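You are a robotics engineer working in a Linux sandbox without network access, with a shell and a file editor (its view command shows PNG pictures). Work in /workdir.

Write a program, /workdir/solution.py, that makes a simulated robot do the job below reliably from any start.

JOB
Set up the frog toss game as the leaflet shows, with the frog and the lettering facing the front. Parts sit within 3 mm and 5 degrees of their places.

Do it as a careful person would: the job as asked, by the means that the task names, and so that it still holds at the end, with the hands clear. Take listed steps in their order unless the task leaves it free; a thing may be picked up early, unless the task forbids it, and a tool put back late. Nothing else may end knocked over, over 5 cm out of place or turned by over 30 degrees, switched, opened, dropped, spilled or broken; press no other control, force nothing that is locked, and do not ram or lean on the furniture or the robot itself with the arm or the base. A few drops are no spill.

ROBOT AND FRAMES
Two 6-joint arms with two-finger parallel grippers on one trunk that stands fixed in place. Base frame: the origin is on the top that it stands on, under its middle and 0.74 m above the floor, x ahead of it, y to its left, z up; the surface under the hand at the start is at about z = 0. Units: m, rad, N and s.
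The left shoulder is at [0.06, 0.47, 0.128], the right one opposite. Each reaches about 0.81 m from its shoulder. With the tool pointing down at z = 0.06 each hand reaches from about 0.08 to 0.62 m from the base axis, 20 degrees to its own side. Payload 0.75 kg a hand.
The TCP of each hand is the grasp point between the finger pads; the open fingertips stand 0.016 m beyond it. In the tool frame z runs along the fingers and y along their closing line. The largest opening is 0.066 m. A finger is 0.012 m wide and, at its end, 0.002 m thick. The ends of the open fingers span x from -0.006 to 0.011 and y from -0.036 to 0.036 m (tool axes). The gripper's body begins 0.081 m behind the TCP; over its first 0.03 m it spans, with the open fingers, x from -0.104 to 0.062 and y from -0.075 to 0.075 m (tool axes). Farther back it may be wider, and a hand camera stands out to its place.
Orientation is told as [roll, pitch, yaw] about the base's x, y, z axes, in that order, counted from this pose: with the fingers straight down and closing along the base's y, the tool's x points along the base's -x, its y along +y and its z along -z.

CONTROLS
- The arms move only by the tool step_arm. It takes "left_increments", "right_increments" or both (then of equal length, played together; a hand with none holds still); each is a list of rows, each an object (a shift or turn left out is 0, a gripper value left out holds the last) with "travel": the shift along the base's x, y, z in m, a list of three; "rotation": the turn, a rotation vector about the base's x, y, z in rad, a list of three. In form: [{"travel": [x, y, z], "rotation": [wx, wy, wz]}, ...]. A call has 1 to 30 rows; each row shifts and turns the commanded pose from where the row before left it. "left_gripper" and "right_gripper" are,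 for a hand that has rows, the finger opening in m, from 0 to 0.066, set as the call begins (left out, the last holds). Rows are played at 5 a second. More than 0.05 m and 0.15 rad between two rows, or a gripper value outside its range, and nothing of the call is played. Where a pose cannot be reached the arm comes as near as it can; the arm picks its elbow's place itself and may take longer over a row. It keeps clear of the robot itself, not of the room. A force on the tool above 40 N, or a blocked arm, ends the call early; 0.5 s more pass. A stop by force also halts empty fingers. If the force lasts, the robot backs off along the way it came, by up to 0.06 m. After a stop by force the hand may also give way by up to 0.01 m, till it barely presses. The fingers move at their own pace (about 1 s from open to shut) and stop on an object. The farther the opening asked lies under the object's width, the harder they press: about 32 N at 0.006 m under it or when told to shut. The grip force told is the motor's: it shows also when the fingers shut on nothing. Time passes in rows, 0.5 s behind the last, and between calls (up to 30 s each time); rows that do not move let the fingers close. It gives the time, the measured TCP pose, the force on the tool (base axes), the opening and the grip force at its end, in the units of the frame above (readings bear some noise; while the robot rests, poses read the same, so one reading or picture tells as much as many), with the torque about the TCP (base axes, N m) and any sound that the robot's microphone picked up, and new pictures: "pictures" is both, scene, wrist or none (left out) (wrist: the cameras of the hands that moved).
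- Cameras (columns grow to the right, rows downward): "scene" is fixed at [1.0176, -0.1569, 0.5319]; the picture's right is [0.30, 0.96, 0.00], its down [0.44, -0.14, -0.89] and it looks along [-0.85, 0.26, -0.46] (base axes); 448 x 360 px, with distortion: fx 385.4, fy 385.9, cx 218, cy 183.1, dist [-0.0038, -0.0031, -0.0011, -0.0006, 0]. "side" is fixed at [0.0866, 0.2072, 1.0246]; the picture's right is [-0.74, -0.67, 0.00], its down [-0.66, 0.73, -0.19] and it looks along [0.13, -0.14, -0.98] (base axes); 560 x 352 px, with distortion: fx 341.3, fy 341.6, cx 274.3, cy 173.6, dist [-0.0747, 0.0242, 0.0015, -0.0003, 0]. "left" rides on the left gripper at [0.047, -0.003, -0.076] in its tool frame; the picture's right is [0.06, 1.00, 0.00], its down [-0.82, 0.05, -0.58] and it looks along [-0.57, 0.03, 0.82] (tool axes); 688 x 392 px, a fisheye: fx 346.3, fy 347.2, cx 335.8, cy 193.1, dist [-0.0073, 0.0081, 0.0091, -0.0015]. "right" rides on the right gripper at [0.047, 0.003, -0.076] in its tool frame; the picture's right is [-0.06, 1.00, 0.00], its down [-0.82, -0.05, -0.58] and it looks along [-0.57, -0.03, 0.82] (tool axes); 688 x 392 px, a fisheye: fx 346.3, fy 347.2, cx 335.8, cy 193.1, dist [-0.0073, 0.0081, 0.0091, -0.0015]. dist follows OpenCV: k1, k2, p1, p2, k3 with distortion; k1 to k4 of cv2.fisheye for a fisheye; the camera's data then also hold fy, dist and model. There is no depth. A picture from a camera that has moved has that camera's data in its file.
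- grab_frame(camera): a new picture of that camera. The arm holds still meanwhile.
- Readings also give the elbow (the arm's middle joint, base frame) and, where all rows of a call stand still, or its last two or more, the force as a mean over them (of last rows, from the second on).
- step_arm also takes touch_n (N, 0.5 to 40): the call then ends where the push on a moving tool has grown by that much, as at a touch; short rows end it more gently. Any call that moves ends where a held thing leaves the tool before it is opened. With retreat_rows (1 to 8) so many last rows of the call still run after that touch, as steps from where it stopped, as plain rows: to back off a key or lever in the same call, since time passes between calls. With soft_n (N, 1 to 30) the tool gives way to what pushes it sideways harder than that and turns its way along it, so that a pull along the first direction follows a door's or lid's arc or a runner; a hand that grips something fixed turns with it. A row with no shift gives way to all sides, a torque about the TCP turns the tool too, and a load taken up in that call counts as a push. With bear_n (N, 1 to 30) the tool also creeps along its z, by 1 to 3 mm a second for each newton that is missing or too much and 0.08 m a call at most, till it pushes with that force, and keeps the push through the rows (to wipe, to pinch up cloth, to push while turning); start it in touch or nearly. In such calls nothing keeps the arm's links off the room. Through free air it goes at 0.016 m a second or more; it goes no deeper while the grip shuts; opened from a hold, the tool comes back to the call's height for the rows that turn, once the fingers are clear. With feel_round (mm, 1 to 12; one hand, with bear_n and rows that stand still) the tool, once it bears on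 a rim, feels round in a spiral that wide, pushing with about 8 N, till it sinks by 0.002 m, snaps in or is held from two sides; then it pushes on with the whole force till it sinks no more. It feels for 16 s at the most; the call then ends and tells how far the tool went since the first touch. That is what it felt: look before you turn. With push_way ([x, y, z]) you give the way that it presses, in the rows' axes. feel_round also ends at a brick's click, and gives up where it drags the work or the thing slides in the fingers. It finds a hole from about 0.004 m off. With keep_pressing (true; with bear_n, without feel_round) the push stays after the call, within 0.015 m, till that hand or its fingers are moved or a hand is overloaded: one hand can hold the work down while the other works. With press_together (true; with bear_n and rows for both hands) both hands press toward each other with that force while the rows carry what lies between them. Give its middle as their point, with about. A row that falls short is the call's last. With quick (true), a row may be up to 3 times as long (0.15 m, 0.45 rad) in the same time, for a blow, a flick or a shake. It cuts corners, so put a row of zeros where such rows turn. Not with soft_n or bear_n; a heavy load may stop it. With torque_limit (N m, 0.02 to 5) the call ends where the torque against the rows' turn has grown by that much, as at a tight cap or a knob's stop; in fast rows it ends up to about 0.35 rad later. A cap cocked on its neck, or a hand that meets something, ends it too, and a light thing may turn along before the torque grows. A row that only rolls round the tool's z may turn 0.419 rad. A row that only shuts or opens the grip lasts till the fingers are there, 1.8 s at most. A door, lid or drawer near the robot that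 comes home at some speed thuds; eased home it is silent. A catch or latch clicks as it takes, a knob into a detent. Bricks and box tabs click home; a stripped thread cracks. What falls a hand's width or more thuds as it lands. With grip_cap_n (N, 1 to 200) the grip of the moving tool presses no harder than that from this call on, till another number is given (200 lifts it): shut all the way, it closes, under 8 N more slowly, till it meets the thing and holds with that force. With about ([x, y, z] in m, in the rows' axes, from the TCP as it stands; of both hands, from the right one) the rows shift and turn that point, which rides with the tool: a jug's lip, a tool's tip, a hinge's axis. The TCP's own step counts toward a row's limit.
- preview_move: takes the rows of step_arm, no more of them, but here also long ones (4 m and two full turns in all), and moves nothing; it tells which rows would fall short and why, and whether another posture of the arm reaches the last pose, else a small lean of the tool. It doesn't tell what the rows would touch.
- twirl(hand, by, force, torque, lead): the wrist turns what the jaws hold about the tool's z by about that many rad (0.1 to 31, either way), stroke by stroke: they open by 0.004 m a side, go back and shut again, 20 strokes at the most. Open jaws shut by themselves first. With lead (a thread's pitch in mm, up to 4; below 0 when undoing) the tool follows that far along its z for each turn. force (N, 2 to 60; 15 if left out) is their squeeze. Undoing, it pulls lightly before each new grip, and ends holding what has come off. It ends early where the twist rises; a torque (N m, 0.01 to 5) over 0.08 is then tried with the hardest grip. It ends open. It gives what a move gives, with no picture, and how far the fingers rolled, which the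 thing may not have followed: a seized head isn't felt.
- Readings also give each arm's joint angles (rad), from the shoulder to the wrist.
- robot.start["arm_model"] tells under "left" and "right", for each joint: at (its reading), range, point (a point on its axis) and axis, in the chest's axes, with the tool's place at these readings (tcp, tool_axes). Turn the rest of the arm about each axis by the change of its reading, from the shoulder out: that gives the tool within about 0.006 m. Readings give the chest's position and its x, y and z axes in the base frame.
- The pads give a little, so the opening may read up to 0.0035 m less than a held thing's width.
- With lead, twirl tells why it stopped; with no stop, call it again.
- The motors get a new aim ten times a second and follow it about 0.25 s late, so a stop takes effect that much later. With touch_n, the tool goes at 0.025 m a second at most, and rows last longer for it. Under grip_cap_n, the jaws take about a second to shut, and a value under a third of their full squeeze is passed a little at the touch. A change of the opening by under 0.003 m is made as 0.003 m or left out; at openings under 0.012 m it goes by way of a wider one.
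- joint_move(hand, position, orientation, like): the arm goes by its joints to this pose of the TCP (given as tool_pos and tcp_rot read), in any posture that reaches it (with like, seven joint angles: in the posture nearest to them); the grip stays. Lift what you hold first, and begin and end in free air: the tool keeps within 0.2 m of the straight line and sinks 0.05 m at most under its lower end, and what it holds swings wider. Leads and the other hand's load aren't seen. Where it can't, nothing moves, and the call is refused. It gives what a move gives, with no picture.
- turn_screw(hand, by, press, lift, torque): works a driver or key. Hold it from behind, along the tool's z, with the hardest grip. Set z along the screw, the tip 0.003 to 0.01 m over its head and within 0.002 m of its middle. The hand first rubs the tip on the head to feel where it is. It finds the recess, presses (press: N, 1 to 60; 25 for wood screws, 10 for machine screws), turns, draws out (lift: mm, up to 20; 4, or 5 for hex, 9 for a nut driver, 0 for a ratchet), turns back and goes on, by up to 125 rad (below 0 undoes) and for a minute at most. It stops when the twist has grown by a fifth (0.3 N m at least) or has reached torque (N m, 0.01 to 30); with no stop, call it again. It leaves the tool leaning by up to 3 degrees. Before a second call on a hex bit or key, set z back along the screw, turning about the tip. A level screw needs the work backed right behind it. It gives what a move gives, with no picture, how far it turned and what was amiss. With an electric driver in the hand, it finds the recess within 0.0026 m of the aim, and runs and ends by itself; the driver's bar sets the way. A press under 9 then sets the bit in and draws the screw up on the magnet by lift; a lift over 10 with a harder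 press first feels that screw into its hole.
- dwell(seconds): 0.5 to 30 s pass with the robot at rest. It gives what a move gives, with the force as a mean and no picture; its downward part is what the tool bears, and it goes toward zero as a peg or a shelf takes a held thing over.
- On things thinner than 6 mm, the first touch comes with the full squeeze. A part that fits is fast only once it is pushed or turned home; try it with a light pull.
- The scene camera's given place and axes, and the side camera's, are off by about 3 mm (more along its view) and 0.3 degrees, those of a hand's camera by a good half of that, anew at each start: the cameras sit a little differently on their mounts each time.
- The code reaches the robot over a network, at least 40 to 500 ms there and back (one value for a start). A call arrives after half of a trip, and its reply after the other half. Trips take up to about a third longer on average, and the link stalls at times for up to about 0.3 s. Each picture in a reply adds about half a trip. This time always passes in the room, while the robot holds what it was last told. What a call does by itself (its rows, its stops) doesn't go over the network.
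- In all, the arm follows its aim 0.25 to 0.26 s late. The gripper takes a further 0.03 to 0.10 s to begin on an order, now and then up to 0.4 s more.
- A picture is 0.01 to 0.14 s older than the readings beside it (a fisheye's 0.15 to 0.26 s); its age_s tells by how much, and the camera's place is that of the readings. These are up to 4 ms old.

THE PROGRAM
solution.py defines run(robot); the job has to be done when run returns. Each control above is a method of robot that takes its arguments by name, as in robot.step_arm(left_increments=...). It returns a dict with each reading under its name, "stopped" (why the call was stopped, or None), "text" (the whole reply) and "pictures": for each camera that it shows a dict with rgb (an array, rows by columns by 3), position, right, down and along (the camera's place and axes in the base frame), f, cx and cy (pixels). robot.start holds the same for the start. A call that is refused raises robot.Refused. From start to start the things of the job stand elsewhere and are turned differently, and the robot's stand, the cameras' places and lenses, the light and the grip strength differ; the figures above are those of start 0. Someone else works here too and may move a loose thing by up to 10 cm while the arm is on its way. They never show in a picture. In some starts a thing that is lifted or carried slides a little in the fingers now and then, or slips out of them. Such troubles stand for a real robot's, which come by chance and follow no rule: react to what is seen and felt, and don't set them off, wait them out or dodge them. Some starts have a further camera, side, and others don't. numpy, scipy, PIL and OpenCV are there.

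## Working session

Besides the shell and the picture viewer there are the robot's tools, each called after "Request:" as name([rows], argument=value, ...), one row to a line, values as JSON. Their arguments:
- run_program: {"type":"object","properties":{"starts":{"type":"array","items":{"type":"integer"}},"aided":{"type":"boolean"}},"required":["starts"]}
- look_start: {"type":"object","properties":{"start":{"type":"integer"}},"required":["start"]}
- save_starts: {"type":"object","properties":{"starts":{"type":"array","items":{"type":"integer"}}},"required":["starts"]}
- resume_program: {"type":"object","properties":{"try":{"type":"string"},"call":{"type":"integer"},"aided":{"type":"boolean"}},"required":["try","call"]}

Start 0 reads:
time: 0.0
left_tool_pos: [0.3397, 0.0953, 0.2377]
left_tcp_rot: [0.017, 0.014, -0.005]
left_wrist_force: [0.8, -1.5, 1.2]
left_ft_torque: [0.06, 0.05, -0.04]
left_opening: 0.0659
left_finger_force: 0.1
left_joint angles: [0.929, 0.426, 0.0, 0.942, 0.0, 1.796, 0.923]
left_elbow: [0.1669, 0.3271, 0.377]
right_tool_pos: [0.3246, -0.1373, 0.2379]
right_tcp_rot: [-0.016, 0.016, 0.005]
right_wrist_force: [0.0, 0.0, -0.4]
right_ft_torque: [-0.02, -0.06, 0.0]
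right_opening: 0.0659
right_finger_force: 0.1
right_joint angles: [0.899, 0.248, 0.0, 1.211, 0.002, 1.705, 0.892]
right_elbow: [0.1422, -0.3671, 0.4039]
chest position: [0.0001, 0.0, 0.1282]
chest axes: [[1.0, 0.0, 0.0], [0.0, 1.0, 0.0], [0.0, 0.0, 1.0]]
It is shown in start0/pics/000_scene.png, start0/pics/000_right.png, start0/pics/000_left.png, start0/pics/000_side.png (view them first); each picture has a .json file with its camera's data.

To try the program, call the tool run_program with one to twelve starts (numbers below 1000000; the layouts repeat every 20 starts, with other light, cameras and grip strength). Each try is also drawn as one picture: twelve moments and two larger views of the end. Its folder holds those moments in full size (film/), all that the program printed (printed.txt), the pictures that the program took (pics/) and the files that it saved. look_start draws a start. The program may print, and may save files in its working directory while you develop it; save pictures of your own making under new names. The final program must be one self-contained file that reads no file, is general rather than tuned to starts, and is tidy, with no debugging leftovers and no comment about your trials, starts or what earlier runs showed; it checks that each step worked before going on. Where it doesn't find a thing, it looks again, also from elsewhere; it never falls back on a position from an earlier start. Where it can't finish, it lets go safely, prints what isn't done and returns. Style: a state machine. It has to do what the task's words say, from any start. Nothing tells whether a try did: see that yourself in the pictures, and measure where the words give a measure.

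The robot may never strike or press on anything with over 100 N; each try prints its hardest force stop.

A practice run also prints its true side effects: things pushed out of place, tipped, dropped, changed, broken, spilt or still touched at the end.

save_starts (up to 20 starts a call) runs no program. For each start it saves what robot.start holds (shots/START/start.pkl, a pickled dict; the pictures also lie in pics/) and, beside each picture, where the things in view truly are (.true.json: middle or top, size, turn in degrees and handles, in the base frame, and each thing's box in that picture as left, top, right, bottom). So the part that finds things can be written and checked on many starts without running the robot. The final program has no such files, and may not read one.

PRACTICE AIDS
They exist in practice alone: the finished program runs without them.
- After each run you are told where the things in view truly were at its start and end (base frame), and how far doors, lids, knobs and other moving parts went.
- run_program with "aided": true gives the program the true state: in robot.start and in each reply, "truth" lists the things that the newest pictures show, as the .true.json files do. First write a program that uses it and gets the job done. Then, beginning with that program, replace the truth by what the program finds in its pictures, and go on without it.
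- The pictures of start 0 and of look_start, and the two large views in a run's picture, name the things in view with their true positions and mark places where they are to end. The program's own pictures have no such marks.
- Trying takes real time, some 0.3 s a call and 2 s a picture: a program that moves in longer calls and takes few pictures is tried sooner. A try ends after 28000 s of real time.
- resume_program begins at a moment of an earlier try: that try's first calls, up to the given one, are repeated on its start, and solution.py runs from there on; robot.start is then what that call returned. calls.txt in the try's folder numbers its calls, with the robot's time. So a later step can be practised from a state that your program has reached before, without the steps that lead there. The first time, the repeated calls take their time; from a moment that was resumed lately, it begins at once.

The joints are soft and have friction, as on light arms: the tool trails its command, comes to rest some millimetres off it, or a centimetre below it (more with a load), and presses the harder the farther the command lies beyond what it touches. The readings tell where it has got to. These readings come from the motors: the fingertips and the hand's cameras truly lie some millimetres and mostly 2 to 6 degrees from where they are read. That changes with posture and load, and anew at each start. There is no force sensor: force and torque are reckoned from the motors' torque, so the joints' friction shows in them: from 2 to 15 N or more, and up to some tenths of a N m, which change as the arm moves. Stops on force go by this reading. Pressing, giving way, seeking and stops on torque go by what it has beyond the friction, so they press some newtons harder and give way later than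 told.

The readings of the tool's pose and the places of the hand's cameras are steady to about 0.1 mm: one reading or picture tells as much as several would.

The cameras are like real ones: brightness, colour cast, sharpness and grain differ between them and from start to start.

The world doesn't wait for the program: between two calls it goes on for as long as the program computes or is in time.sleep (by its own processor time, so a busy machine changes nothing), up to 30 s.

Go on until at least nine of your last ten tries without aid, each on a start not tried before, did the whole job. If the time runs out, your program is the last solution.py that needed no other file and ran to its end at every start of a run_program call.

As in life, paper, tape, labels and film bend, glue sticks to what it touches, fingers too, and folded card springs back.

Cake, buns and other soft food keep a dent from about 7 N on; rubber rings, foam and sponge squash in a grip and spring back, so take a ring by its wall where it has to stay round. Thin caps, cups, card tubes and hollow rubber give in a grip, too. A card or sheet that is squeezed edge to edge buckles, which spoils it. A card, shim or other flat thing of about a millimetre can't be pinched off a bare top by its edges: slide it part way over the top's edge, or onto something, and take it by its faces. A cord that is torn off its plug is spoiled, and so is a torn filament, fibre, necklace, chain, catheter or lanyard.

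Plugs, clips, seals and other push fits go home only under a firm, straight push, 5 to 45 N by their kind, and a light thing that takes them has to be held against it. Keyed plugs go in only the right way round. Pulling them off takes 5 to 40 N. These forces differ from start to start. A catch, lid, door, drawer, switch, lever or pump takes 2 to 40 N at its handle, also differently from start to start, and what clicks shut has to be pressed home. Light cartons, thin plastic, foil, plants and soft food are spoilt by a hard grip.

```bash
cd /workdir; ls -laR . | head -50; cat start0/pics/*.json; nproc; free -g; python3 -V; python3 -c "import cv2, scipy, numpy; print(cv2.__version__, scipy.__version__, numpy.__version__)"
```

```text
.:
total 16
drwxr-xr-x  4 agent agent 4096 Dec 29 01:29 .
drwxr-xr-x 22 root  root  4096 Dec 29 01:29 ..
drwxr-xr-x  2 agent agent 4096 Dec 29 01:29 pics
drwxr-xr-x  3 agent agent 4096 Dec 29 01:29 start0

./pics:
total 8
drwxr-xr-x 2 agent agent 4096 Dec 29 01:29 .
drwxr-xr-x 4 agent agent 4096 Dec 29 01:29 ..

./start0:
total 12
drwxr-xr-x 3 agent agent 4096 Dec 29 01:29 .
drwxr-xr-x 4 agent agent 4096 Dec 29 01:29 ..
drwxr-xr-x 2 agent agent 4096 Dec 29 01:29 pics

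./start0/pics:
total 1360
drwxr-xr-x 2 agent agent   4096 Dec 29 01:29 .
drwxr-xr-x 3 agent agent   4096 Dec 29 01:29 ..
-rw-r--r-- 1 agent agent    273 Jan  1  1970 000_left.json
-rw-r--r-- 1 agent agent 368601 Jan  1  1970 000_left.png
-rw-r--r-- 1 agent agent    277 Jan  1  1970 000_right.json
-rw-r--r-- 1 agent agent 394663 Jan  1  1970 000_right.png
-rw-r--r-- 1 agent agent    277 Jan  1  1970 000_scene.json
-rw-r--r-- 1 agent agent 245585 Jan  1  1970 000_scene.png
-rw-r--r-- 1 agent agent    276 Jan  1  1970 000_side.json
-rw-r--r-- 1 agent agent 353882 Jan  1  1970 000_side.png
{"position": [0.293, 0.091, 0.3138], "right": [-0.0541, 0.9984, 0.0175], "down": [0.8237, 0.0348, 0.5659], "along": [0.5644, 0.0451, -0.8243], "f": 346.3, "cx": 335.8, "cy": 193.1, "fy": 347.2, "dist": [-0.0073, 0.0081, 0.0091, -0.0015], "model": "fisheye", "age_s": 0.186}{"position": [0.2794, -0.1332, 0.3148], "right": [0.0539, 0.9984, -0.0169], "down": [0.8247, -0.035, 0.5646], "along": [0.5631, -0.0443, -0.8253], "f": 346.3, "cx": 335.8, "cy": 193.1, "fy": 347.2, "dist": [-0.0073, 0.0081, 0.0091, -0.0015], "model": "fisheye", "age_s": 0.205}{"position": [1.0176, -0.1569, 0.5319], "right": [0.2961, 0.9552, 0.0], "down": [0.443, -0.1373, -0.886], "along": [-0.8462, 0.2623, -0.4638], "f": 385.4, "cx": 218.0, "cy": 183.1, "fy": 385.9, "dist": [-0.0038, -0.0031, -0.0011, -0.0006, 0], "model": "radial", "age_s": 0.108}{"position": [0.0866, 0.2072, 1.0246], "right": [-0.7448, -0.6672, 0.0], "down": [-0.6552, 0.7314, -0.189], "along": [0.1261, -0.1408, -0.982], "f": 341.3, "cx": 274.3, "cy": 173.6, "fy": 341.6, "dist": [-0.0747, 0.0242, 0.0015, -0.0003, 0], "model": "radial", "age_s": 0.111}2
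               total        used        free      shared  buff/cache   available
Mem:               3           0           3           0           0           3
Swap:              0           0           0
Python 3.13.15
4.12.0 1.16.1 2.3.5
```

View /workdir/start0/pics/000_scene.png

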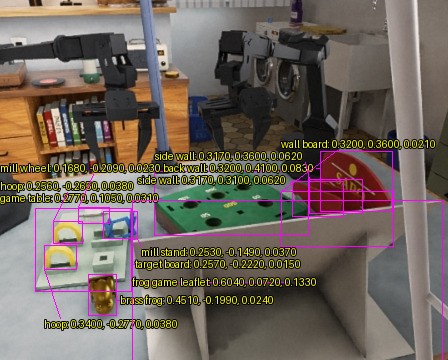

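View /workdir/start0/pics/000_right.png

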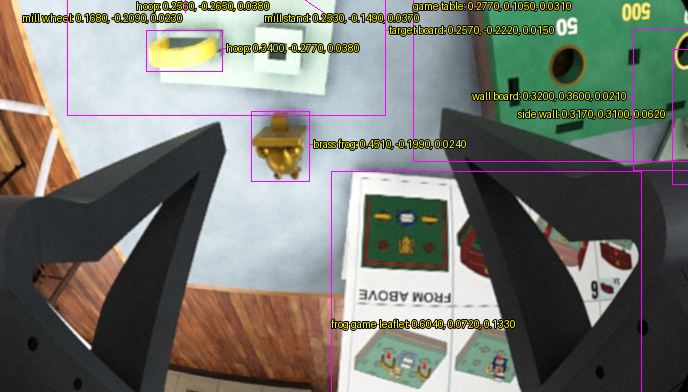

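View /workdir/start0/pics/000_left.png

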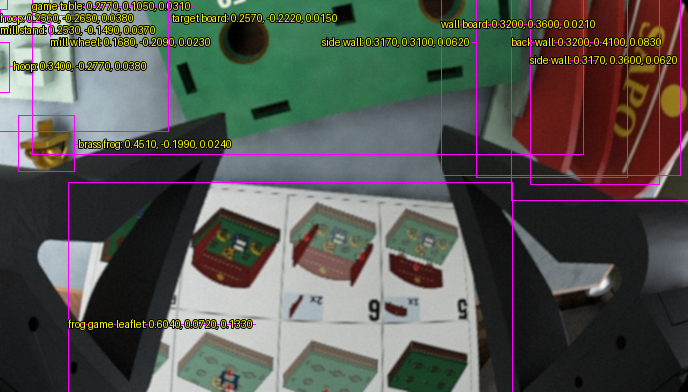

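View /workdir/start0/pics/000_side.png

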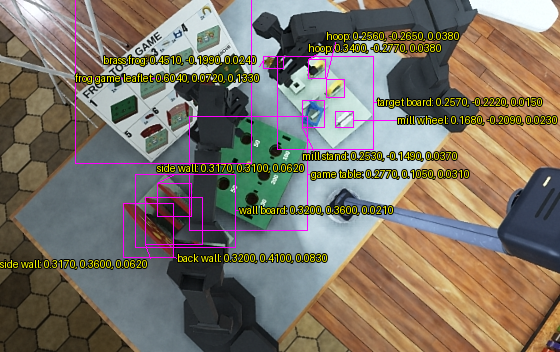

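Request:
save_starts(starts=[0,1,2,3,4,5,6,7,8,9,10,11,12,13,14,15,16,17,18,19])

```text
shots/0: start.pkl, pics/000_scene.true.json, pics/000_right.true.json, pics/000_left.true.json, pics/000_side.true.json
shots/1: start.pkl, pics/000_scene.true.json, pics/000_right.true.json, pics/000_left.true.json, pics/000_side.true.json
shots/2: start.pkl, pics/000_scene.true.json, pics/000_right.true.json, pics/000_left.true.json, pics/000_side.true.json
shots/3: start.pkl, pics/000_scene.true.json, pics/000_right.true.json, pics/000_left.true.json, pics/000_side.true.json
shots/4: start.pkl, pics/000_scene.true.json, pics/000_right.true.json, pics/000_left.true.json, pics/000_side.true.json
shots/5: start.pkl, pics/000_scene.true.json, pics/000_right.true.json, pics/000_left.true.json, pics/000_side.true.json
shots/6: start.pkl, pics/000_scene.true.json, pics/000_right.true.json, pics/000_left.true.json, pics/000_side.true.json
shots/7: start.pkl, pics/000_scene.true.json, pics/000_right.true.json, pics/000_left.true.json, pics/000_side.true.json
shots/8: start.pkl, pics/000_scene.true.json, pics/000_right.true.json, pics/000_left.true.json, pics/000_side.true.json
shots/9: start.pkl, pics/000_scene.true.json, pics/000_right.true.json, pics/000_left.true.json, pics/000_side.true.json
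shots/10: start.pkl, pics/000_scene.true.json, pics/000_right.true.json, pics/000_left.true.json, pics/000_side.true.json
shots/11: start.pkl, pics/000_scene.true.json, pics/000_right.true.json, pics/000_left.true.json, pics/000_side.true.json
shots/12: start.pkl, pics/000_scene.true.json, pics/000_right.true.json, pics/000_left.true.json, pics/000_side.true.json
shots/13: start.pkl, pics/000_scene.true.json, pics/000_right.true.json, pics/000_left.true.json, pics/000_side.true.json
shots/14: start.pkl, pics/000_scene.true.json, pics/000_right.true.json, pics/000_left.true.json, pics/000_side.true.json
shots/15: start.pkl, pics/000_scene.true.json, pics/000_right.true.json, pics/000_left.true.json, pics/000_side.true.json
shots/16: start.pkl, pics/000_scene.true.json, pics/000_right.true.json, pics/000_left.true.json, pics/000_side.true.json
shots/17: start.pkl, pics/000_scene.true.json, pics/000_right.true.json, pics/000_left.true.json, pics/000_side.true.json
shots/18: start.pkl, pics/000_scene.true.json, pics/000_right.true.json, pics/000_left.true.json, pics/000_side.true.json
shots/19: start.pkl, pics/000_scene.true.json, pics/000_right.true.json, pics/000_left.true.json, pics/000_side.true.json
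```

```bash
cd /workdir; ls shots/0 shots/0/pics; cat shots/0/pics/000_scene.true.json; echo; python3 -c "
import pickle
d=pickle.load(open('shots/0/start.pkl','rb'))
for k,v in d.items():
    if k=='pictures':
        for c,p in v.items(): print(c,{a:(b if a!='rgb' else b.shape) for a,b in p.items()})
    else: print(k,':',v)
"
```

```text
shots/0:
pics
start.pkl

shots/0/pics:
000_left.json
000_left.png
000_left.true.json
000_right.json
000_right.png
000_right.true.json
000_scene.json
000_scene.png
000_scene.true.json
000_side.json
000_side.png
000_side.true.json
{"time_s": 0.0, "things": [{"name": "game table", "centre": [0.277, 0.105, 0.031], "size": [0.28, 0.24, 0.062], "yaw": -74.0, "tilt": 0, "foot_top_z": [0.0, 0.062], "box": [154, 171, 308, 235]}, {"name": "back wall", "centre": [0.32, 0.41, 0.083], "size": [0.262, 0.009, 0.147], "yaw": 0.0, "tilt": 0, "foot_top_z": [0.009, 0.156], "box": [320, 151, 392, 211]}, {"name": "side wall", "centre": [0.317, 0.36, 0.062], "size": [0.204, 0.009, 0.106], "yaw": 0.0, "tilt": 0, "foot_top_z": [0.009, 0.115], "box": [309, 179, 362, 213]}, {"name": "side wall", "centre": [0.317, 0.31, 0.062], "size": [0.204, 0.009, 0.106], "yaw": 0.0, "tilt": 0, "foot_top_z": [0.009, 0.115], "box": [292, 181, 343, 216]}, {"name": "brass frog", "centre": [0.451, -0.199, 0.024], "size": [0.046, 0.056, 0.072], "yaw": 91.0, "tilt": 76, "foot_top_z": [-0.012, 0.059], "box": [88, 274, 116, 315]}, {"name": "hoop", "centre": [0.34, -0.277, 0.038], "size": [0.056, 0.014, 0.058], "yaw": -98.0, "tilt": 0, "foot_top_z": [0.009, 0.067], "box": [44, 245, 76, 269]}, {"name": "hoop", "centre": [0.256, -0.265, 0.038], "size": [0.056, 0.014, 0.058], "yaw": -98.0, "tilt": 0, "foot_top_z": [0.009, 0.067], "box": [53, 221, 82, 243]}, {"name": "mill stand", "centre":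 [0.253, -0.149, 0.037], "size": [0.062, 0.052, 0.06], "yaw": 110.0, "tilt": 26, "foot_top_z": [-0.004, 0.077], "box": [103, 211, 137, 238]}, {"name": "mill wheel", "centre": [0.168, -0.209, 0.023], "size": [0.028, 0.028, 0.072], "yaw": -145.0, "tilt": 90, "foot_top_z": [0.009, 0.037], "box": [78, 207, 109, 223]}, {"name": "target board", "centre": [0.257, -0.222, 0.015], "size": [0.17, 0.27, 0.029], "yaw": -98.0, "tilt": 0, "foot_top_z": [0.0, 0.029], "box": [35, 208, 131, 291]}, {"name": "frog game leaflet", "centre": [0.604, 0.072, 0.133], "size": [0.42, 0.193, 0.265], "yaw": -95.0, "tilt": 0, "foot_top_z": [0.0, 0.265], "box": [132, 200, 442, 370]}, {"name": "wall board", "centre": [0.32, 0.36, 0.021], "size": [0.15, 0.29, 0.041], "yaw": -90.0, "tilt": 0, "foot_top_z": [0.0, 0.041], "box": [281, 191, 393, 246]}]}
stopped : None
text : time: 0.0
left_tool_pos: [0.3397, 0.0953, 0.2377]
left_tcp_rot: [0.017, 0.014, -0.005]
left_wrist_force: [0.8, -1.5, 1.2]
left_ft_torque: [0.06, 0.05, -0.04]
left_opening: 0.0659
left_finger_force: 0.1
left_joint angles: [0.929, 0.426, 0.0, 0.942, 0.0, 1.796, 0.923]
left_elbow: [0.1669, 0.3271, 0.377]
right_tool_pos: [0.3246, -0.1373, 0.2379]
right_tcp_rot: [-0.016, 0.016, 0.005]
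right_wrist_force: [0.0, 0.0, -0.4]
right_ft_torque: [-0.02, -0.06, 0.0]
right_opening: 0.0659
right_finger_force: 0.1
right_joint angles: [0.899, 0.248, 0.0, 1.211, 0.002, 1.705, 0.892]
right_elbow: [0.1422, -0.3671, 0.4039]
chest position: [0.0001, 0.0, 0.1282]
chest axes: [[1.0, 0.0, 0.0], [0.0, 1.0, 0.0], [0.0, 0.0, 1.0]]
time : 0.0
left_tool_pos : [0.3397, 0.0953, 0.2377]
left_tcp_rot : [0.017, 0.014, -0.005]
left_wrist_force : [0.8, -1.5, 1.2]
left_ft_torque : [0.06, 0.05, -0.04]
left_opening : 0.0659
left_finger_force : 0.1
left_joint angles : [0.929, 0.426, 0.0, 0.942, 0.0, 1.796, 0.923]
left_elbow : [0.1669, 0.3271, 0.377]
right_tool_pos : [0.3246, -0.1373, 0.2379]
right_tcp_rot : [-0.016, 0.016, 0.005]
right_wrist_force : [0.0, 0.0, -0.4]
right_ft_torque : [-0.02, -0.06, 0.0]
right_opening : 0.0659
right_finger_force : 0.1
right_joint angles : [0.899, 0.248, 0.0, 1.211, 0.002, 1.705, 0.892]
right_elbow : [0.1422, -0.3671, 0.4039]
chest position : [0.0001, 0.0, 0.1282]
chest axes : [[1.0, 0.0, 0.0], [0.0, 1.0, 0.0], [0.0, 0.0, 1.0]]
scene {'position': array([ 1.0176, -0.1569,  0.5319]), 'right': array([0.2961, 0.9552, 0.    ]), 'down': array([ 0.443 , -0.1373, -0.886 ]), 'along': array([-0.8462,  0.2623, -0.4638]), 'f': 385.4, 'cx': 218.0, 'cy': 183.1, 'fy': 385.9, 'dist': array([-0.0038, -0.0031, -0.0011, -0.0006,  0.    ]), 'model': 'radial', 'age_s': 0.108, 'rgb': (360, 448, 3)}
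right {'position': array([ 0.2794, -0.1332,  0.3148]), 'right': array([ 0.0539,  0.9984, -0.0169]), 'down': array([ 0.8247, -0.035 ,  0.5646]), 'along': array([ 0.5631, -0.0443, -0.8253]), 'f': 346.3, 'cx': 335.8, 'cy': 193.1, 'fy': 347.2, 'dist': array([-0.0073,  0.0081,  0.0091, -0.0015]), 'model': 'fisheye', 'age_s': 0.205, 'rgb': (392, 688, 3)}
left {'position': array([0.293 , 0.091 , 0.3138]), 'right': array([-0.0541,  0.9984,  0.0175]), 'down': array([0.8237, 0.0348, 0.5659]), 'along': array([ 0.5644,  0.0451, -0.8243]), 'f': 346.3, 'cx': 335.8, 'cy': 193.1, 'fy': 347.2, 'dist': array([-0.0073,  0.0081,  0.0091, -0.0015]), 'model': 'fisheye', 'age_s': 0.186, 'rgb': (392, 688, 3)}
side {'position': array([0.0866, 0.2072, 1.0246]), 'right': array([-0.7448, -0.6672,  0.    ]), 'down': array([-0.6552,  0.7314, -0.189 ]), 'along': array([ 0.1261, -0.1408, -0.982 ]), 'f': 341.3, 'cx': 274.3, 'cy': 173.6, 'fy': 341.6, 'dist': array([-0.0747,  0.0242,  0.0015, -0.0003,  0.    ]), 'model': 'radial', 'age_s': 0.111, 'rgb': (352, 560, 3)}
arm_model : {'left': {'at': [0.92904, 0.42551, 0.0, 0.94195, 0.0007, 1.79629, 0.92241], 'range': [[-3.05433, 3.05433], [-1.81514, 1.22173], [0.0, 0.0], [0.03491, 3.10669], [-3.05433, 3.05433], [-1.8326, 2.19911], [-3.05433, 3.05433]], 'point': [[0.06, 0.47, -0.048], [0.06, 0.47, 0.0], [0.06, 0.47, 0.0], [0.1666, 0.3274, 0.2487], [0.2838, 0.1704, 0.2891], [0.3425, 0.092, 0.3093], [0.341, 0.0938, 0.2046]], 'axis': [[0.0, 0.0, -1.0], [0.8011, 0.5986, 0.0], [0.0, 0.0, 0.0], [0.8011, 0.5986, 0.0], [-0.5862, 0.7845, -0.202], [0.8012, 0.5985, -0.0007], [0.0138, -0.0173, 0.9998]], 'slides': [False, False, False, False, False, False, False], 'tcp': [0.3398, 0.0954, 0.1096], 'tool_axes': [[-0.9999, 0.0059, 0.0131], [0.0061, 0.9998, 0.0172], [-0.013, 0.0173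, -0.9998]]}, 'right': {'at': [0.89797, 0.24766, 0.0, 1.21143, 0.00244, 1.70449, 0.89204], 'range': [[-3.05433, 3.05433], [-1.81514, 1.22173], [0.0, 0.0], [0.03491, 3.10669], [-3.05433, 3.05433], [-1.8326, 2.19911], [-3.05433, 3.05433]], 'point': [[0.06, -0.47, -0.048], [0.06, -0.47, 0.0], [0.06, -0.47, 0.0], [0.1418, -0.3673, 0.2763], [0.2657, -0.2119, 0.2986], [0.3276, -0.1342, 0.3097], [0.326, -0.1358, 0.205]], 'axis': [[0.0, 0.0, 1.0], [-0.7821, 0.6232, 0.0], [0.0, 0.0, 0.0], [-0.7821, 0.6232, 0.0], [0.6193, 0.7772, 0.1115], [-0.7822, 0.623, 0.0024], [-0.0156, -0.0157, -0.9998]], 'slides': [False, False, False, False, False, False, False], 'tcp': [0.3246, -0.1373, 0.11], 'tool_axes': [[-0.9999, -0.0054, 0.0149], [-0.0056, 0.9999, -0.0156], [-0.0148, -0.0157, -0.9998]]}}
```

```bash
cd /workdir; mkdir -p v; python3 -c "
import cv2,numpy as np,json
for s in range(20):
    print('---',s)
    th={}
    for c in ['scene','side','left','right']:
        try: t=json.load(open(f'shots/{s}/pics/000_{c}.true.json'))['things']
        except: print('no',c); continue
        for x in t: th[(x['name'],tuple(x['centre']))]=x
    for k,x in th.items(): print(x['name'].ljust(18),x['centre'],x['size'],x['yaw'],x['tilt'],x['foot_top_z'],{a:b for a,b in x.items() if a not in ('name','centre','size','yaw','tilt','foot_top_z','box')} or '')
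"

```

```text
--- 0
game table         [0.277, 0.105, 0.031] [0.28, 0.24, 0.062] -74.0 0 [0.0, 0.062] 
back wall          [0.32, 0.41, 0.083] [0.262, 0.009, 0.147] 0.0 0 [0.009, 0.156] 
side wall          [0.317, 0.36, 0.062] [0.204, 0.009, 0.106] 0.0 0 [0.009, 0.115] 
side wall          [0.317, 0.31, 0.062] [0.204, 0.009, 0.106] 0.0 0 [0.009, 0.115] 
brass frog         [0.451, -0.199, 0.024] [0.046, 0.056, 0.072] 91.0 76 [-0.012, 0.059] 
hoop               [0.34, -0.277, 0.038] [0.056, 0.014, 0.058] -98.0 0 [0.009, 0.067] 
hoop               [0.256, -0.265, 0.038] [0.056, 0.014, 0.058] -98.0 0 [0.009, 0.067] 
mill stand         [0.253, -0.149, 0.037] [0.062, 0.052, 0.06] 110.0 26 [-0.004, 0.077] 
mill wheel         [0.168, -0.209, 0.023] [0.028, 0.028, 0.072] -145.0 90 [0.009, 0.037] 
target board       [0.257, -0.222, 0.015] [0.17, 0.27, 0.029] -98.0 0 [0.0, 0.029] 
frog game leaflet  [0.604, 0.072, 0.133] [0.42, 0.193, 0.265] -95.0 0 [0.0, 0.265] 
wall board         [0.32, 0.36, 0.021] [0.15, 0.29, 0.041] -90.0 0 [0.0, 0.041] 
--- 1
game table         [0.329, 0.01, 0.031] [0.28, 0.24, 0.062] -84.0 0 [0.0, 0.062] 
back wall          [0.382, 0.314, 0.083] [0.262, 0.009, 0.147] -3.0 0 [0.009, 0.156] 
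side wall          [0.376, 0.264, 0.062] [0.204, 0.009, 0.106] -3.0 0 [0.009, 0.115] 
side wall          [0.373, 0.215, 0.062] [0.204, 0.009, 0.106] -3.0 0 [0.009, 0.115] 
brass frog         [0.51, -0.185, 0.021] [0.046, 0.056, 0.072] -149.0 103 [-0.011, 0.053] 
hoop               [0.44, -0.336, 0.038] [0.056, 0.014, 0.058] -89.0 0 [0.009, 0.067] 
hoop               [0.355, -0.337, 0.038] [0.056, 0.014, 0.058] -89.0 0 [0.009, 0.067] 
mill stand         [0.27, -0.197, 0.034] [0.062, 0.052, 0.06] -88.0 9 [0.0, 0.069] 
mill wheel         [0.259, -0.297, 0.023] [0.028, 0.028, 0.072] 124.0 90 [0.009, 0.037] 
target board       [0.349, -0.295, 0.015] [0.17, 0.27, 0.029] -89.0 0 [0.0, 0.029] 
wall board         [0.379, 0.264, 0.021] [0.15, 0.29, 0.041] -93.0 0 [0.0, 0.041] 
frog game leaflet  [0.65, 0.009, 0.133] [0.42, 0.193, 0.265] -92.0 0 [0.0, 0.265] 
--- 2
game table         [0.233, 0.064, 0.031] [0.28, 0.24, 0.062] 2.0 0 [0.0, 0.062] 
back wall          [0.276, 0.355, 0.083] [0.262, 0.009, 0.147] 3.0 0 [0.009, 0.156] 
side wall          [0.276, 0.305, 0.062] [0.204, 0.009, 0.106] 3.0 0 [0.009, 0.115] 
side wall          [0.279, 0.255, 0.062] [0.204, 0.009, 0.106] 3.0 0 [0.009, 0.115] 
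brass frog         [0.348, -0.093, 0.022] [0.046, 0.056, 0.072] -1.0 127 [-0.022, 0.066] 
hoop               [0.327, -0.278, 0.038] [0.056, 0.014, 0.058] -80.0 0 [0.009, 0.067] 
hoop               [0.243, -0.293, 0.038] [0.056, 0.014, 0.058] -80.0 0 [0.009, 0.067] 
mill stand         [0.226, -0.102, 0.02] [0.062, 0.052, 0.06] 161.0 112 [-0.016, 0.055] 
mill wheel         [0.143, -0.266, 0.023] [0.028, 0.028, 0.072] 133.0 90 [0.009, 0.037] 
target board       [0.231, -0.251, 0.015] [0.17, 0.27, 0.029] -80.0 0 [0.0, 0.029] 
frog game leaflet  [0.559, 0.141, 0.133] [0.42, 0.193, 0.265] -93.0 0 [0.0, 0.265] 
wall board         [0.279, 0.305, 0.021] [0.15, 0.29, 0.041] -87.0 0 [0.0, 0.041] 
--- 3
game table         [0.33, 0.042, 0.031] [0.28, 0.24, 0.062] -91.0 0 [0.0, 0.062] 
back wall          [0.372, 0.364, 0.083] [0.262, 0.009, 0.147] -6.0 0 [0.009, 0.156] 
side wall          [0.364, 0.314, 0.062] [0.204, 0.009, 0.106] -6.0 0 [0.009, 0.115] 
side wall          [0.359, 0.264, 0.062] [0.204, 0.009, 0.106] -6.0 0 [0.009, 0.115] 
brass frog         [0.421, -0.144, 0.036] [0.046, 0.056, 0.072] 175.0 0 [0.0, 0.072] 
hoop               [0.411, -0.282, 0.038] [0.056, 0.014, 0.058] -95.0 0 [0.009, 0.067] 
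hoop               [0.326, -0.274, 0.038] [0.056, 0.014, 0.058] -95.0 0 [0.009, 0.067] 
mill stand         [0.328, -0.189, 0.041] [0.062, 0.052, 0.06] -95.0 0 [0.011, 0.071] 
mill wheel         [0.235, -0.224, 0.023] [0.028, 0.028, 0.072] 157.0 90 [0.009, 0.037] 
target board       [0.325, -0.231, 0.015] [0.17, 0.27, 0.029] -95.0 0 [0.0, 0.029] 
wall board         [0.367, 0.314, 0.021] [0.15, 0.29, 0.041] -96.0 0 [0.0, 0.041] 
frog game leaflet  [0.659, 0.072, 0.133] [0.42, 0.193, 0.265] -87.0 0 [0.0, 0.265] 
--- 4
game table         [0.34, 0.013, 0.031] [0.28, 0.24, 0.062] 93.0 0 [0.0, 0.062] 
back wall          [0.37, 0.31, 0.083] [0.262, 0.009, 0.147] 0.0 0 [0.009, 0.156] 
side wall          [0.367, 0.26, 0.062] [0.204, 0.009, 0.106] 0.0 0 [0.009, 0.115] 
side wall          [0.367, 0.21, 0.062] [0.204, 0.009, 0.106] 0.0 0 [0.009, 0.115] 
brass frog         [0.532, -0.252, 0.021] [0.046, 0.056, 0.072] 139.0 103 [-0.011, 0.053] 
hoop               [0.443, -0.326, 0.038] [0.056, 0.014, 0.058] -89.0 0 [0.009, 0.067] 
hoop               [0.358, -0.328, 0.038] [0.056, 0.014, 0.058] -89.0 0 [0.009, 0.067] 
mill stand         [0.376, -0.16, 0.02] [0.062, 0.052, 0.06] -177.0 112 [-0.016, 0.055] 
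mill wheel         [0.263, -0.287, 0.023] [0.028, 0.028, 0.072] 118.0 90 [0.009, 0.037] 
target board       [0.353, -0.285, 0.015] [0.17, 0.27, 0.029] -89.0 0 [0.0, 0.029] 
wall board         [0.37, 0.26, 0.021] [0.15, 0.29, 0.041] -90.0 0 [0.0, 0.041] 
frog game leaflet  [0.658, 0.015, 0.133] [0.42, 0.193, 0.265] -87.0 0 [0.0, 0.265] 
--- 5
game table         [0.358, 0.109, 0.031] [0.28, 0.24, 0.062] -89.0 0 [0.0, 0.062] 
back wall          [0.371, 0.411, 0.083] [0.262, 0.009, 0.147] 5.0 0 [0.009, 0.156] 
side wall          [0.372, 0.361, 0.062] [0.204, 0.009, 0.106] 5.0 0 [0.009, 0.115] 
side wall          [0.377, 0.311, 0.062] [0.204, 0.009, 0.106] 5.0 0 [0.009, 0.115] 
brass frog         [0.508, -0.093, 0.021] [0.046, 0.056, 0.072] -152.0 103 [-0.011, 0.053] 
hoop               [0.454, -0.263, 0.038] [0.056, 0.014, 0.058] -94.0 0 [0.009, 0.067] 
hoop               [0.37, -0.257, 0.038] [0.056, 0.014, 0.058] -94.0 0 [0.009, 0.067] 
mill stand         [0.371, -0.172, 0.041] [0.062, 0.052, 0.06] -94.0 0 [0.011, 0.071] 
mill wheel         [0.278, -0.207, 0.023] [0.028, 0.028, 0.072] 161.0 90 [0.009, 0.037] 
target board       [0.368, -0.214, 0.015] [0.17, 0.27, 0.029] -94.0 0 [0.0, 0.029] 
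wall board         [0.375, 0.361, 0.021] [0.15, 0.29, 0.041] -85.0 0 [0.0, 0.041] 
frog game leaflet  [0.665, 0.11, 0.133] [0.42, 0.193, 0.265] -93.0 0 [0.0, 0.265] 
--- 6
game table         [0.249, 0.065, 0.031] [0.28, 0.24, 0.062] -3.0 0 [0.0, 0.062] 
back wall          [0.28, 0.36, 0.083] [0.262, 0.009, 0.147] 6.0 0 [0.009, 0.156] 
side wall          [0.282, 0.31, 0.062] [0.204, 0.009, 0.106] 6.0 0 [0.009, 0.115] 
side wall          [0.287, 0.26, 0.062] [0.204, 0.009, 0.106] 6.0 0 [0.009, 0.115] 
brass frog         [0.329, -0.198, 0.047] [0.046, 0.056, 0.072] -86.0 0 [0.011, 0.083] 
hoop               [0.338, -0.283, 0.038] [0.056, 0.014, 0.058] -86.0 0 [0.009, 0.067] 
hoop               [0.253, -0.289, 0.038] [0.056, 0.014, 0.058] -86.0 0 [0.009, 0.067] 
mill stand         [0.166, -0.135, 0.034] [0.062, 0.052, 0.06] -80.0 9 [0.0, 0.069] 
mill wheel         [0.155, -0.254, 0.023] [0.028, 0.028, 0.072] -128.0 90 [0.009, 0.037] 
target board       [0.245, -0.247, 0.015] [0.17, 0.27, 0.029] -86.0 0 [0.0, 0.029] 
frog game leaflet  [0.559, 0.08, 0.133] [0.42, 0.193, 0.265] -87.0 0 [0.0, 0.265] 
wall board         [0.285, 0.31, 0.021] [0.15, 0.29, 0.041] -84.0 0 [0.0, 0.041] 
--- 7
game table         [0.32, 0.088, 0.031] [0.28, 0.24, 0.062] 173.0 0 [0.0, 0.062] 
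back wall          [0.366, 0.395, 0.083] [0.262, 0.009, 0.147] 12.0 0 [0.009, 0.156] 
side wall          [0.374, 0.346, 0.062] [0.204, 0.009, 0.106] 12.0 0 [0.009, 0.115] 
side wall          [0.384, 0.297, 0.062] [0.204, 0.009, 0.106] 12.0 0 [0.009, 0.115] 
brass frog         [0.471, -0.073, 0.021] [0.046, 0.056, 0.072] 82.0 103 [-0.011, 0.053] 
hoop               [0.42, -0.244, 0.038] [0.056, 0.014, 0.058] -96.0 0 [0.009, 0.067] 
hoop               [0.336, -0.234, 0.038] [0.056, 0.014, 0.058] -96.0 0 [0.009, 0.067] 
mill stand         [0.331, -0.123, 0.036] [0.062, 0.052, 0.06] -88.0 14 [-0.003, 0.074] 
mill wheel         [0.246, -0.182, 0.023] [0.028, 0.028, 0.072] 129.0 90 [0.009, 0.037] 
target board       [0.335, -0.191, 0.015] [0.17, 0.27, 0.029] -96.0 0 [0.0, 0.029] 
wall board         [0.377, 0.347, 0.021] [0.15, 0.29, 0.041] -78.0 0 [0.0, 0.041] 
frog game leaflet  [0.656, 0.052, 0.133] [0.42, 0.193, 0.265] -91.0 0 [0.0, 0.265] 
--- 8
game table         [0.327, 0.121, 0.031] [0.28, 0.24, 0.062] -90.0 0 [0.0, 0.062] 
back wall          [0.361, 0.412, 0.083] [0.262, 0.009, 0.147] 3.0 0 [0.009, 0.156] 
side wall          [0.36, 0.362, 0.062] [0.204, 0.009, 0.106] 3.0 0 [0.009, 0.115] 
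side wall          [0.363, 0.312, 0.062] [0.204, 0.009, 0.106] 3.0 0 [0.009, 0.115] 
brass frog         [0.448, -0.187, 0.047] [0.046, 0.056, 0.072] -102.0 0 [0.011, 0.083] 
hoop               [0.432, -0.27, 0.038] [0.056, 0.014, 0.058] -102.0 0 [0.009, 0.067] 
hoop               [0.349, -0.253, 0.038] [0.056, 0.014, 0.058] -102.0 0 [0.009, 0.067] 
mill stand         [0.342, -0.086, 0.028] [0.062, 0.052, 0.06] 147.0 34 [-0.012, 0.067] 
mill wheel         [0.265, -0.192, 0.023] [0.028, 0.028, 0.072] -149.0 90 [0.009, 0.037] 
target board       [0.353, -0.21, 0.015] [0.17, 0.27, 0.029] -102.0 0 [0.0, 0.029] 
wall board         [0.363, 0.362, 0.021] [0.15, 0.29, 0.041] -87.0 0 [0.0, 0.041] 
frog game leaflet  [0.652, 0.121, 0.133] [0.42, 0.193, 0.265] -84.0 0 [0.0, 0.265] 
--- 9
game table         [0.207, 0.049, 0.031] [0.28, 0.24, 0.062] -80.0 0 [0.0, 0.062] 
back wall          [0.274, 0.352, 0.083] [0.262, 0.009, 0.147] -1.0 0 [0.009, 0.156] 
side wall          [0.27, 0.302, 0.062] [0.204, 0.009, 0.106] -1.0 0 [0.009, 0.115] 
side wall          [0.269, 0.252, 0.062] [0.204, 0.009, 0.106] -1.0 0 [0.009, 0.115] 
brass frog         [0.352, -0.227, 0.047] [0.046, 0.056, 0.072] -93.0 0 [0.011, 0.083] 
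hoop               [0.349, -0.312, 0.038] [0.056, 0.014, 0.058] -93.0 0 [0.009, 0.067] 
hoop               [0.264, -0.307, 0.038] [0.056, 0.014, 0.058] -93.0 0 [0.009, 0.067] 
mill stand         [0.264, -0.222, 0.041] [0.062, 0.052, 0.06] -93.0 0 [0.011, 0.071] 
mill wheel         [0.172, -0.258, 0.023] [0.028, 0.028, 0.072] -137.0 90 [0.009, 0.037] 
target board       [0.262, -0.264, 0.015] [0.17, 0.27, 0.029] -93.0 0 [0.0, 0.029] 
frog game leaflet  [0.574, 0.001, 0.133] [0.42, 0.193, 0.265] -89.0 0 [0.0, 0.265] 
wall board         [0.273, 0.302, 0.021] [0.15, 0.29, 0.041] -91.0 0 [0.0, 0.041] 
--- 10
game table         [0.35, 0.048, 0.031] [0.28, 0.24, 0.062] -85.0 0 [0.0, 0.062] 
back wall          [0.311, 0.349, 0.083] [0.262, 0.009, 0.147] -2.0 0 [0.009, 0.156] 
side wall          [0.307, 0.299, 0.062] [0.204, 0.009, 0.106] -2.0 0 [0.009, 0.115] 
side wall          [0.305, 0.249, 0.062] [0.204, 0.009, 0.106] -2.0 0 [0.009, 0.115] 
brass frog         [0.443, -0.155, 0.036] [0.046, 0.056, 0.072] -94.0 0 [0.0, 0.072] 
hoop               [0.405, -0.296, 0.038] [0.056, 0.014, 0.058] -88.0 0 [0.009, 0.067] 
hoop               [0.32, -0.299, 0.038] [0.056, 0.014, 0.058] -88.0 0 [0.009, 0.067] 
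mill stand         [0.267, -0.129, 0.02] [0.062, 0.052, 0.06] -1.0 112 [-0.016, 0.055] 
mill wheel         [0.224, -0.26, 0.023] [0.028, 0.028, 0.072] 120.0 90 [0.009, 0.037] 
target board       [0.313, -0.256, 0.015] [0.17, 0.27, 0.029] -88.0 0 [0.0, 0.029] 
wall board         [0.31, 0.299, 0.021] [0.15, 0.29, 0.041] -92.0 0 [0.0, 0.041] 
frog game leaflet  [0.613, 0.032, 0.133] [0.42, 0.193, 0.265] -90.0 0 [0.0, 0.265] 
--- 11
game table         [0.375, 0.031, 0.031] [0.28, 0.24, 0.062] -70.0 0 [0.0, 0.062] 
back wall          [0.362, 0.363, 0.083] [0.262, 0.009, 0.147] -5.0 0 [0.009, 0.156] 
side wall          [0.355, 0.314, 0.062] [0.204, 0.009, 0.106] -5.0 0 [0.009, 0.115] 
side wall          [0.351, 0.264, 0.062] [0.204, 0.009, 0.106] -5.0 0 [0.009, 0.115] 
brass frog         [0.532, -0.244, 0.024] [0.046, 0.056, 0.072] 76.0 76 [-0.012, 0.059] 
hoop               [0.438, -0.308, 0.038] [0.056, 0.014, 0.058] -92.0 0 [0.009, 0.067] 
hoop               [0.353, -0.306, 0.038] [0.056, 0.014, 0.058] -92.0 0 [0.009, 0.067] 
mill stand         [0.35, -0.22, 0.041] [0.062, 0.052, 0.06] -92.0 0 [0.011, 0.071] 
mill wheel         [0.259, -0.26, 0.023] [0.028, 0.028, 0.072] 163.0 90 [0.009, 0.037] 
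target board       [0.349, -0.262, 0.015] [0.17, 0.27, 0.029] -92.0 0 [0.0, 0.029] 
wall board         [0.358, 0.313, 0.021] [0.15, 0.29, 0.041] -95.0 0 [0.0, 0.041] 
frog game leaflet  [0.665, 0.101, 0.133] [0.42, 0.193, 0.265] -92.0 0 [0.0, 0.265] 
--- 12
game table         [0.282, 0.004, 0.031] [0.28, 0.24, 0.062] -172.0 0 [0.0, 0.062] 
back wall          [0.332, 0.295, 0.083] [0.262, 0.009, 0.147] 1.0 0 [0.009, 0.156] 
side wall          [0.33, 0.245, 0.062] [0.204, 0.009, 0.106] 1.0 0 [0.009, 0.115] 
side wall          [0.331, 0.195, 0.062] [0.204, 0.009, 0.106] 1.0 0 [0.009, 0.115] 
brass frog         [0.439, -0.151, 0.021] [0.046, 0.056, 0.072] 96.0 103 [-0.011, 0.053] 
hoop               [0.397, -0.33, 0.038] [0.056, 0.014, 0.058] -91.0 0 [0.009, 0.067] 
hoop               [0.312, -0.328, 0.038] [0.056, 0.014, 0.058] -91.0 0 [0.009, 0.067] 
mill stand         [0.283, -0.15, 0.02] [0.062, 0.052, 0.06] -171.0 112 [-0.016, 0.055] 
mill wheel         [0.218, -0.283, 0.023] [0.028, 0.028, 0.072] 119.0 90 [0.009, 0.037] 
target board       [0.308, -0.285, 0.015] [0.17, 0.27, 0.029] -91.0 0 [0.0, 0.029] 
wall board         [0.333, 0.245, 0.021] [0.15, 0.29, 0.041] -89.0 0 [0.0, 0.041] 
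frog game leaflet  [0.62, 0.023, 0.133] [0.42, 0.193, 0.265] -89.0 0 [0.0, 0.265] 
--- 13
game table         [0.268, 0.054, 0.031] [0.28, 0.24, 0.062] 82.0 0 [0.0, 0.062] 
back wall          [0.28, 0.363, 0.083] [0.262, 0.009, 0.147] 0.0 0 [0.009, 0.156] 
side wall          [0.277, 0.313, 0.062] [0.204, 0.009, 0.106] 0.0 0 [0.009, 0.115] 
side wall          [0.277, 0.263, 0.062] [0.204, 0.009, 0.106] 0.0 0 [0.009, 0.115] 
brass frog         [0.336, -0.241, 0.047] [0.046, 0.056, 0.072] -96.0 0 [0.011, 0.083] 
hoop               [0.328, -0.326, 0.038] [0.056, 0.014, 0.058] -96.0 0 [0.009, 0.067] 
hoop               [0.244, -0.316, 0.038] [0.056, 0.014, 0.058] -96.0 0 [0.009, 0.067] 
mill stand         [0.236, -0.204, 0.04] [0.062, 0.052, 0.06] 158.0 3 [0.008, 0.073] 
mill wheel         [0.154, -0.263, 0.023] [0.028, 0.028, 0.072] -137.0 90 [0.009, 0.037] 
target board       [0.244, -0.273, 0.015] [0.17, 0.27, 0.029] -96.0 0 [0.0, 0.029] 
frog game leaflet  [0.562, 0.076, 0.133] [0.42, 0.193, 0.265] -92.0 0 [0.0, 0.265] 
wall board         [0.28, 0.313, 0.021] [0.15, 0.29, 0.041] -90.0 0 [0.0, 0.041] 
--- 14
game table         [0.359, 0.064, 0.031] [0.28, 0.24, 0.062] 91.0 0 [0.0, 0.062] 
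back wall          [0.373, 0.364, 0.083] [0.262, 0.009, 0.147] -7.0 0 [0.009, 0.156] 
side wall          [0.363, 0.315, 0.062] [0.204, 0.009, 0.106] -7.0 0 [0.009, 0.115] 
side wall          [0.357, 0.265, 0.062] [0.204, 0.009, 0.106] -7.0 0 [0.009, 0.115] 
brass frog         [0.491, -0.141, 0.036] [0.046, 0.056, 0.072] 61.0 0 [0.0, 0.072] 
hoop               [0.457, -0.284, 0.038] [0.056, 0.014, 0.058] -90.0 0 [0.009, 0.067] 
hoop               [0.372, -0.283, 0.038] [0.056, 0.014, 0.058] -90.0 0 [0.009, 0.067] 
mill stand         [0.306, -0.143, 0.034] [0.062, 0.052, 0.06] -78.0 9 [0.0, 0.069] 
mill wheel         [0.277, -0.24, 0.023] [0.028, 0.028, 0.072] 132.0 90 [0.009, 0.037] 
wall board         [0.366, 0.315, 0.021] [0.15, 0.29, 0.041] -97.0 0 [0.0, 0.041] 
target board       [0.367, -0.24, 0.015] [0.17, 0.27, 0.029] -90.0 0 [0.0, 0.029] 
frog game leaflet  [0.662, 0.041, 0.133] [0.42, 0.193, 0.265] -88.0 0 [0.0, 0.265] 
--- 15
game table         [0.257, 0.1, 0.031] [0.28, 0.24, 0.062] 176.0 0 [0.0, 0.062] 
back wall          [0.328, 0.409, 0.083] [0.262, 0.009, 0.147] 2.0 0 [0.009, 0.156] 
side wall          [0.327, 0.359, 0.062] [0.204, 0.009, 0.106] 2.0 0 [0.009, 0.115] 
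side wall          [0.328, 0.309, 0.062] [0.204, 0.009, 0.106] 2.0 0 [0.009, 0.115] 
brass frog         [0.483, -0.179, 0.021] [0.046, 0.056, 0.072] 173.0 103 [-0.011, 0.053] 
hoop               [0.366, -0.26, 0.038] [0.056, 0.014, 0.058] -99.0 0 [0.009, 0.067] 
hoop               [0.282, -0.246, 0.038] [0.056, 0.014, 0.058] -99.0 0 [0.009, 0.067] 
mill stand         [0.29, -0.162, 0.041] [0.062, 0.052, 0.06] -99.0 0 [0.011, 0.071] 
mill wheel         [0.195, -0.189, 0.023] [0.028, 0.028, 0.072] 159.0 90 [0.009, 0.037] 
target board       [0.283, -0.203, 0.015] [0.17, 0.27, 0.029] -99.0 0 [0.0, 0.029] 
frog game leaflet  [0.602, 0.183, 0.133] [0.42, 0.193, 0.265] -87.0 0 [0.0, 0.265] 
wall board         [0.33, 0.359, 0.021] [0.15, 0.29, 0.041] -88.0 0 [0.0, 0.041] 
--- 16
game table         [0.263, 0.115, 0.031] [0.28, 0.24, 0.062] -85.0 0 [0.0, 0.062] 
back wall          [0.342, 0.408, 0.083] [0.262, 0.009, 0.147] 0.0 0 [0.009, 0.156] 
side wall          [0.339, 0.358, 0.062] [0.204, 0.009, 0.106] 0.0 0 [0.009, 0.115] 
side wall          [0.339, 0.308, 0.062] [0.204, 0.009, 0.106] 0.0 0 [0.009, 0.115] 
brass frog         [0.368, -0.057, 0.021] [0.046, 0.056, 0.072] 109.0 103 [-0.011, 0.053] 
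hoop               [0.394, -0.254, 0.038] [0.056, 0.014, 0.058] -92.0 0 [0.009, 0.067] 
hoop               [0.309, -0.25, 0.038] [0.056, 0.014, 0.058] -92.0 0 [0.009, 0.067] 
mill stand         [0.305, -0.142, 0.041] [0.062, 0.052, 0.06] -103.0 0 [0.011, 0.071] 
mill wheel         [0.216, -0.203, 0.023] [0.028, 0.028, 0.072] -141.0 90 [0.009, 0.037] 
target board       [0.306, -0.207, 0.015] [0.17, 0.27, 0.029] -92.0 0 [0.0, 0.029] 
wall board         [0.342, 0.358, 0.021] [0.15, 0.29, 0.041] -90.0 0 [0.0, 0.041] 
frog game leaflet  [0.6, 0.09, 0.133] [0.42, 0.193, 0.265] -90.0 0 [0.0, 0.265] 
--- 17
game table         [0.335, 0.04, 0.031] [0.28, 0.24, 0.062] -144.0 0 [0.0, 0.062] 
back wall          [0.372, 0.363, 0.083] [0.262, 0.009, 0.147] -1.0 0 [0.009, 0.156] 
side wall          [0.369, 0.313, 0.062] [0.204, 0.009, 0.106] -1.0 0 [0.009, 0.115] 
side wall          [0.368, 0.263, 0.062] [0.204, 0.009, 0.106] -1.0 0 [0.009, 0.115] 
brass frog         [0.44, -0.227, 0.047] [0.046, 0.056, 0.072] -95.0 0 [0.011, 0.083] 
hoop               [0.435, -0.312, 0.038] [0.056, 0.014, 0.058] -95.0 0 [0.009, 0.067] 
hoop               [0.35, -0.305, 0.038] [0.056, 0.014, 0.058] -95.0 0 [0.009, 0.067] 
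mill stand         [0.353, -0.219, 0.041] [0.062, 0.052, 0.06] -95.0 0 [0.011, 0.071] 
mill wheel         [0.259, -0.254, 0.023] [0.028, 0.028, 0.072] -138.0 90 [0.009, 0.037] 
target board       [0.349, -0.261, 0.015] [0.17, 0.27, 0.029] -95.0 0 [0.0, 0.029] 
wall board         [0.372, 0.313, 0.021] [0.15, 0.29, 0.041] -91.0 0 [0.0, 0.041] 
frog game leaflet  [0.656, 0.002, 0.133] [0.42, 0.193, 0.265] -92.0 0 [0.0, 0.265] 
--- 18
game table         [0.288, 0.102, 0.031] [0.28, 0.24, 0.062] -91.0 0 [0.0, 0.062] 
back wall          [0.315, 0.412, 0.083] [0.262, 0.009, 0.147] 1.0 0 [0.009, 0.156] 
side wall          [0.313, 0.362, 0.062] [0.204, 0.009, 0.106] 1.0 0 [0.009, 0.115] 
side wall          [0.314, 0.312, 0.062] [0.204, 0.009, 0.106] 1.0 0 [0.009, 0.115] 
brass frog         [0.45, -0.047, 0.022] [0.046, 0.056, 0.072] -22.0 127 [-0.022, 0.066] 
hoop               [0.365, -0.237, 0.038] [0.056, 0.014, 0.058] -83.0 0 [0.009, 0.067] 
hoop               [0.28, -0.248, 0.038] [0.056, 0.014, 0.058] -83.0 0 [0.009, 0.067] 
mill stand         [0.225, -0.095, 0.028] [0.062, 0.052, 0.06] -2.0 34 [-0.012, 0.067] 
mill wheel         [0.181, -0.217, 0.023] [0.028, 0.028, 0.072] 145.0 90 [0.009, 0.037] 
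target board       [0.27, -0.206, 0.015] [0.17, 0.27, 0.029] -83.0 0 [0.0, 0.029] 
frog game leaflet  [0.594, 0.179, 0.133] [0.42, 0.193, 0.265] -85.0 0 [0.0, 0.265] 
wall board         [0.316, 0.362, 0.021] [0.15, 0.29, 0.041] -89.0 0 [0.0, 0.041] 
--- 19
game table         [0.243, 0.069, 0.031] [0.28, 0.24, 0.062] -87.0 0 [0.0, 0.062] 
back wall          [0.288, 0.361, 0.083] [0.262, 0.009, 0.147] -2.0 0 [0.009, 0.156] 
side wall          [0.283, 0.311, 0.062] [0.204, 0.009, 0.106] -2.0 0 [0.009, 0.115] 
side wall          [0.281, 0.261, 0.062] [0.204, 0.009, 0.106] -2.0 0 [0.009, 0.115] 
brass frog         [0.313, -0.202, 0.047] [0.046, 0.056, 0.072] -88.0 0 [0.011, 0.083] 
hoop               [0.318, -0.287, 0.038] [0.056, 0.014, 0.058] -88.0 0 [0.009, 0.067] 
hoop               [0.233, -0.29, 0.038] [0.056, 0.014, 0.058] -88.0 0 [0.009, 0.067] 
mill stand         [0.2, -0.111, 0.02] [0.062, 0.052, 0.06] -1.0 112 [-0.016, 0.055] 
mill wheel         [0.136, -0.25, 0.023] [0.028, 0.028, 0.072] -135.0 90 [0.009, 0.037] 
target board       [0.226, -0.247, 0.015] [0.17, 0.27, 0.029] -88.0 0 [0.0, 0.029] 
frog game leaflet  [0.57, 0.002, 0.133] [0.42, 0.193, 0.265] -90.0 0 [0.0, 0.265] 
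wall board         [0.286, 0.311, 0.021] [0.15, 0.29, 0.041] -92.0 0 [0.0, 0.041] 
```

```bash
cd /workdir; mkdir -p v; python3 -c "
import cv2,numpy as np,json
for c in ['scene','side','left','right']:
    im=cv2.imread(f'shots/0/pics/000_{c}.png')
    cv2.imwrite(f'v/0_{c}.png',cv2.resize(im,None,fx=2.5,fy=2.5,interpolation=cv2.INTER_CUBIC))
"

```

```text
(no output)
```

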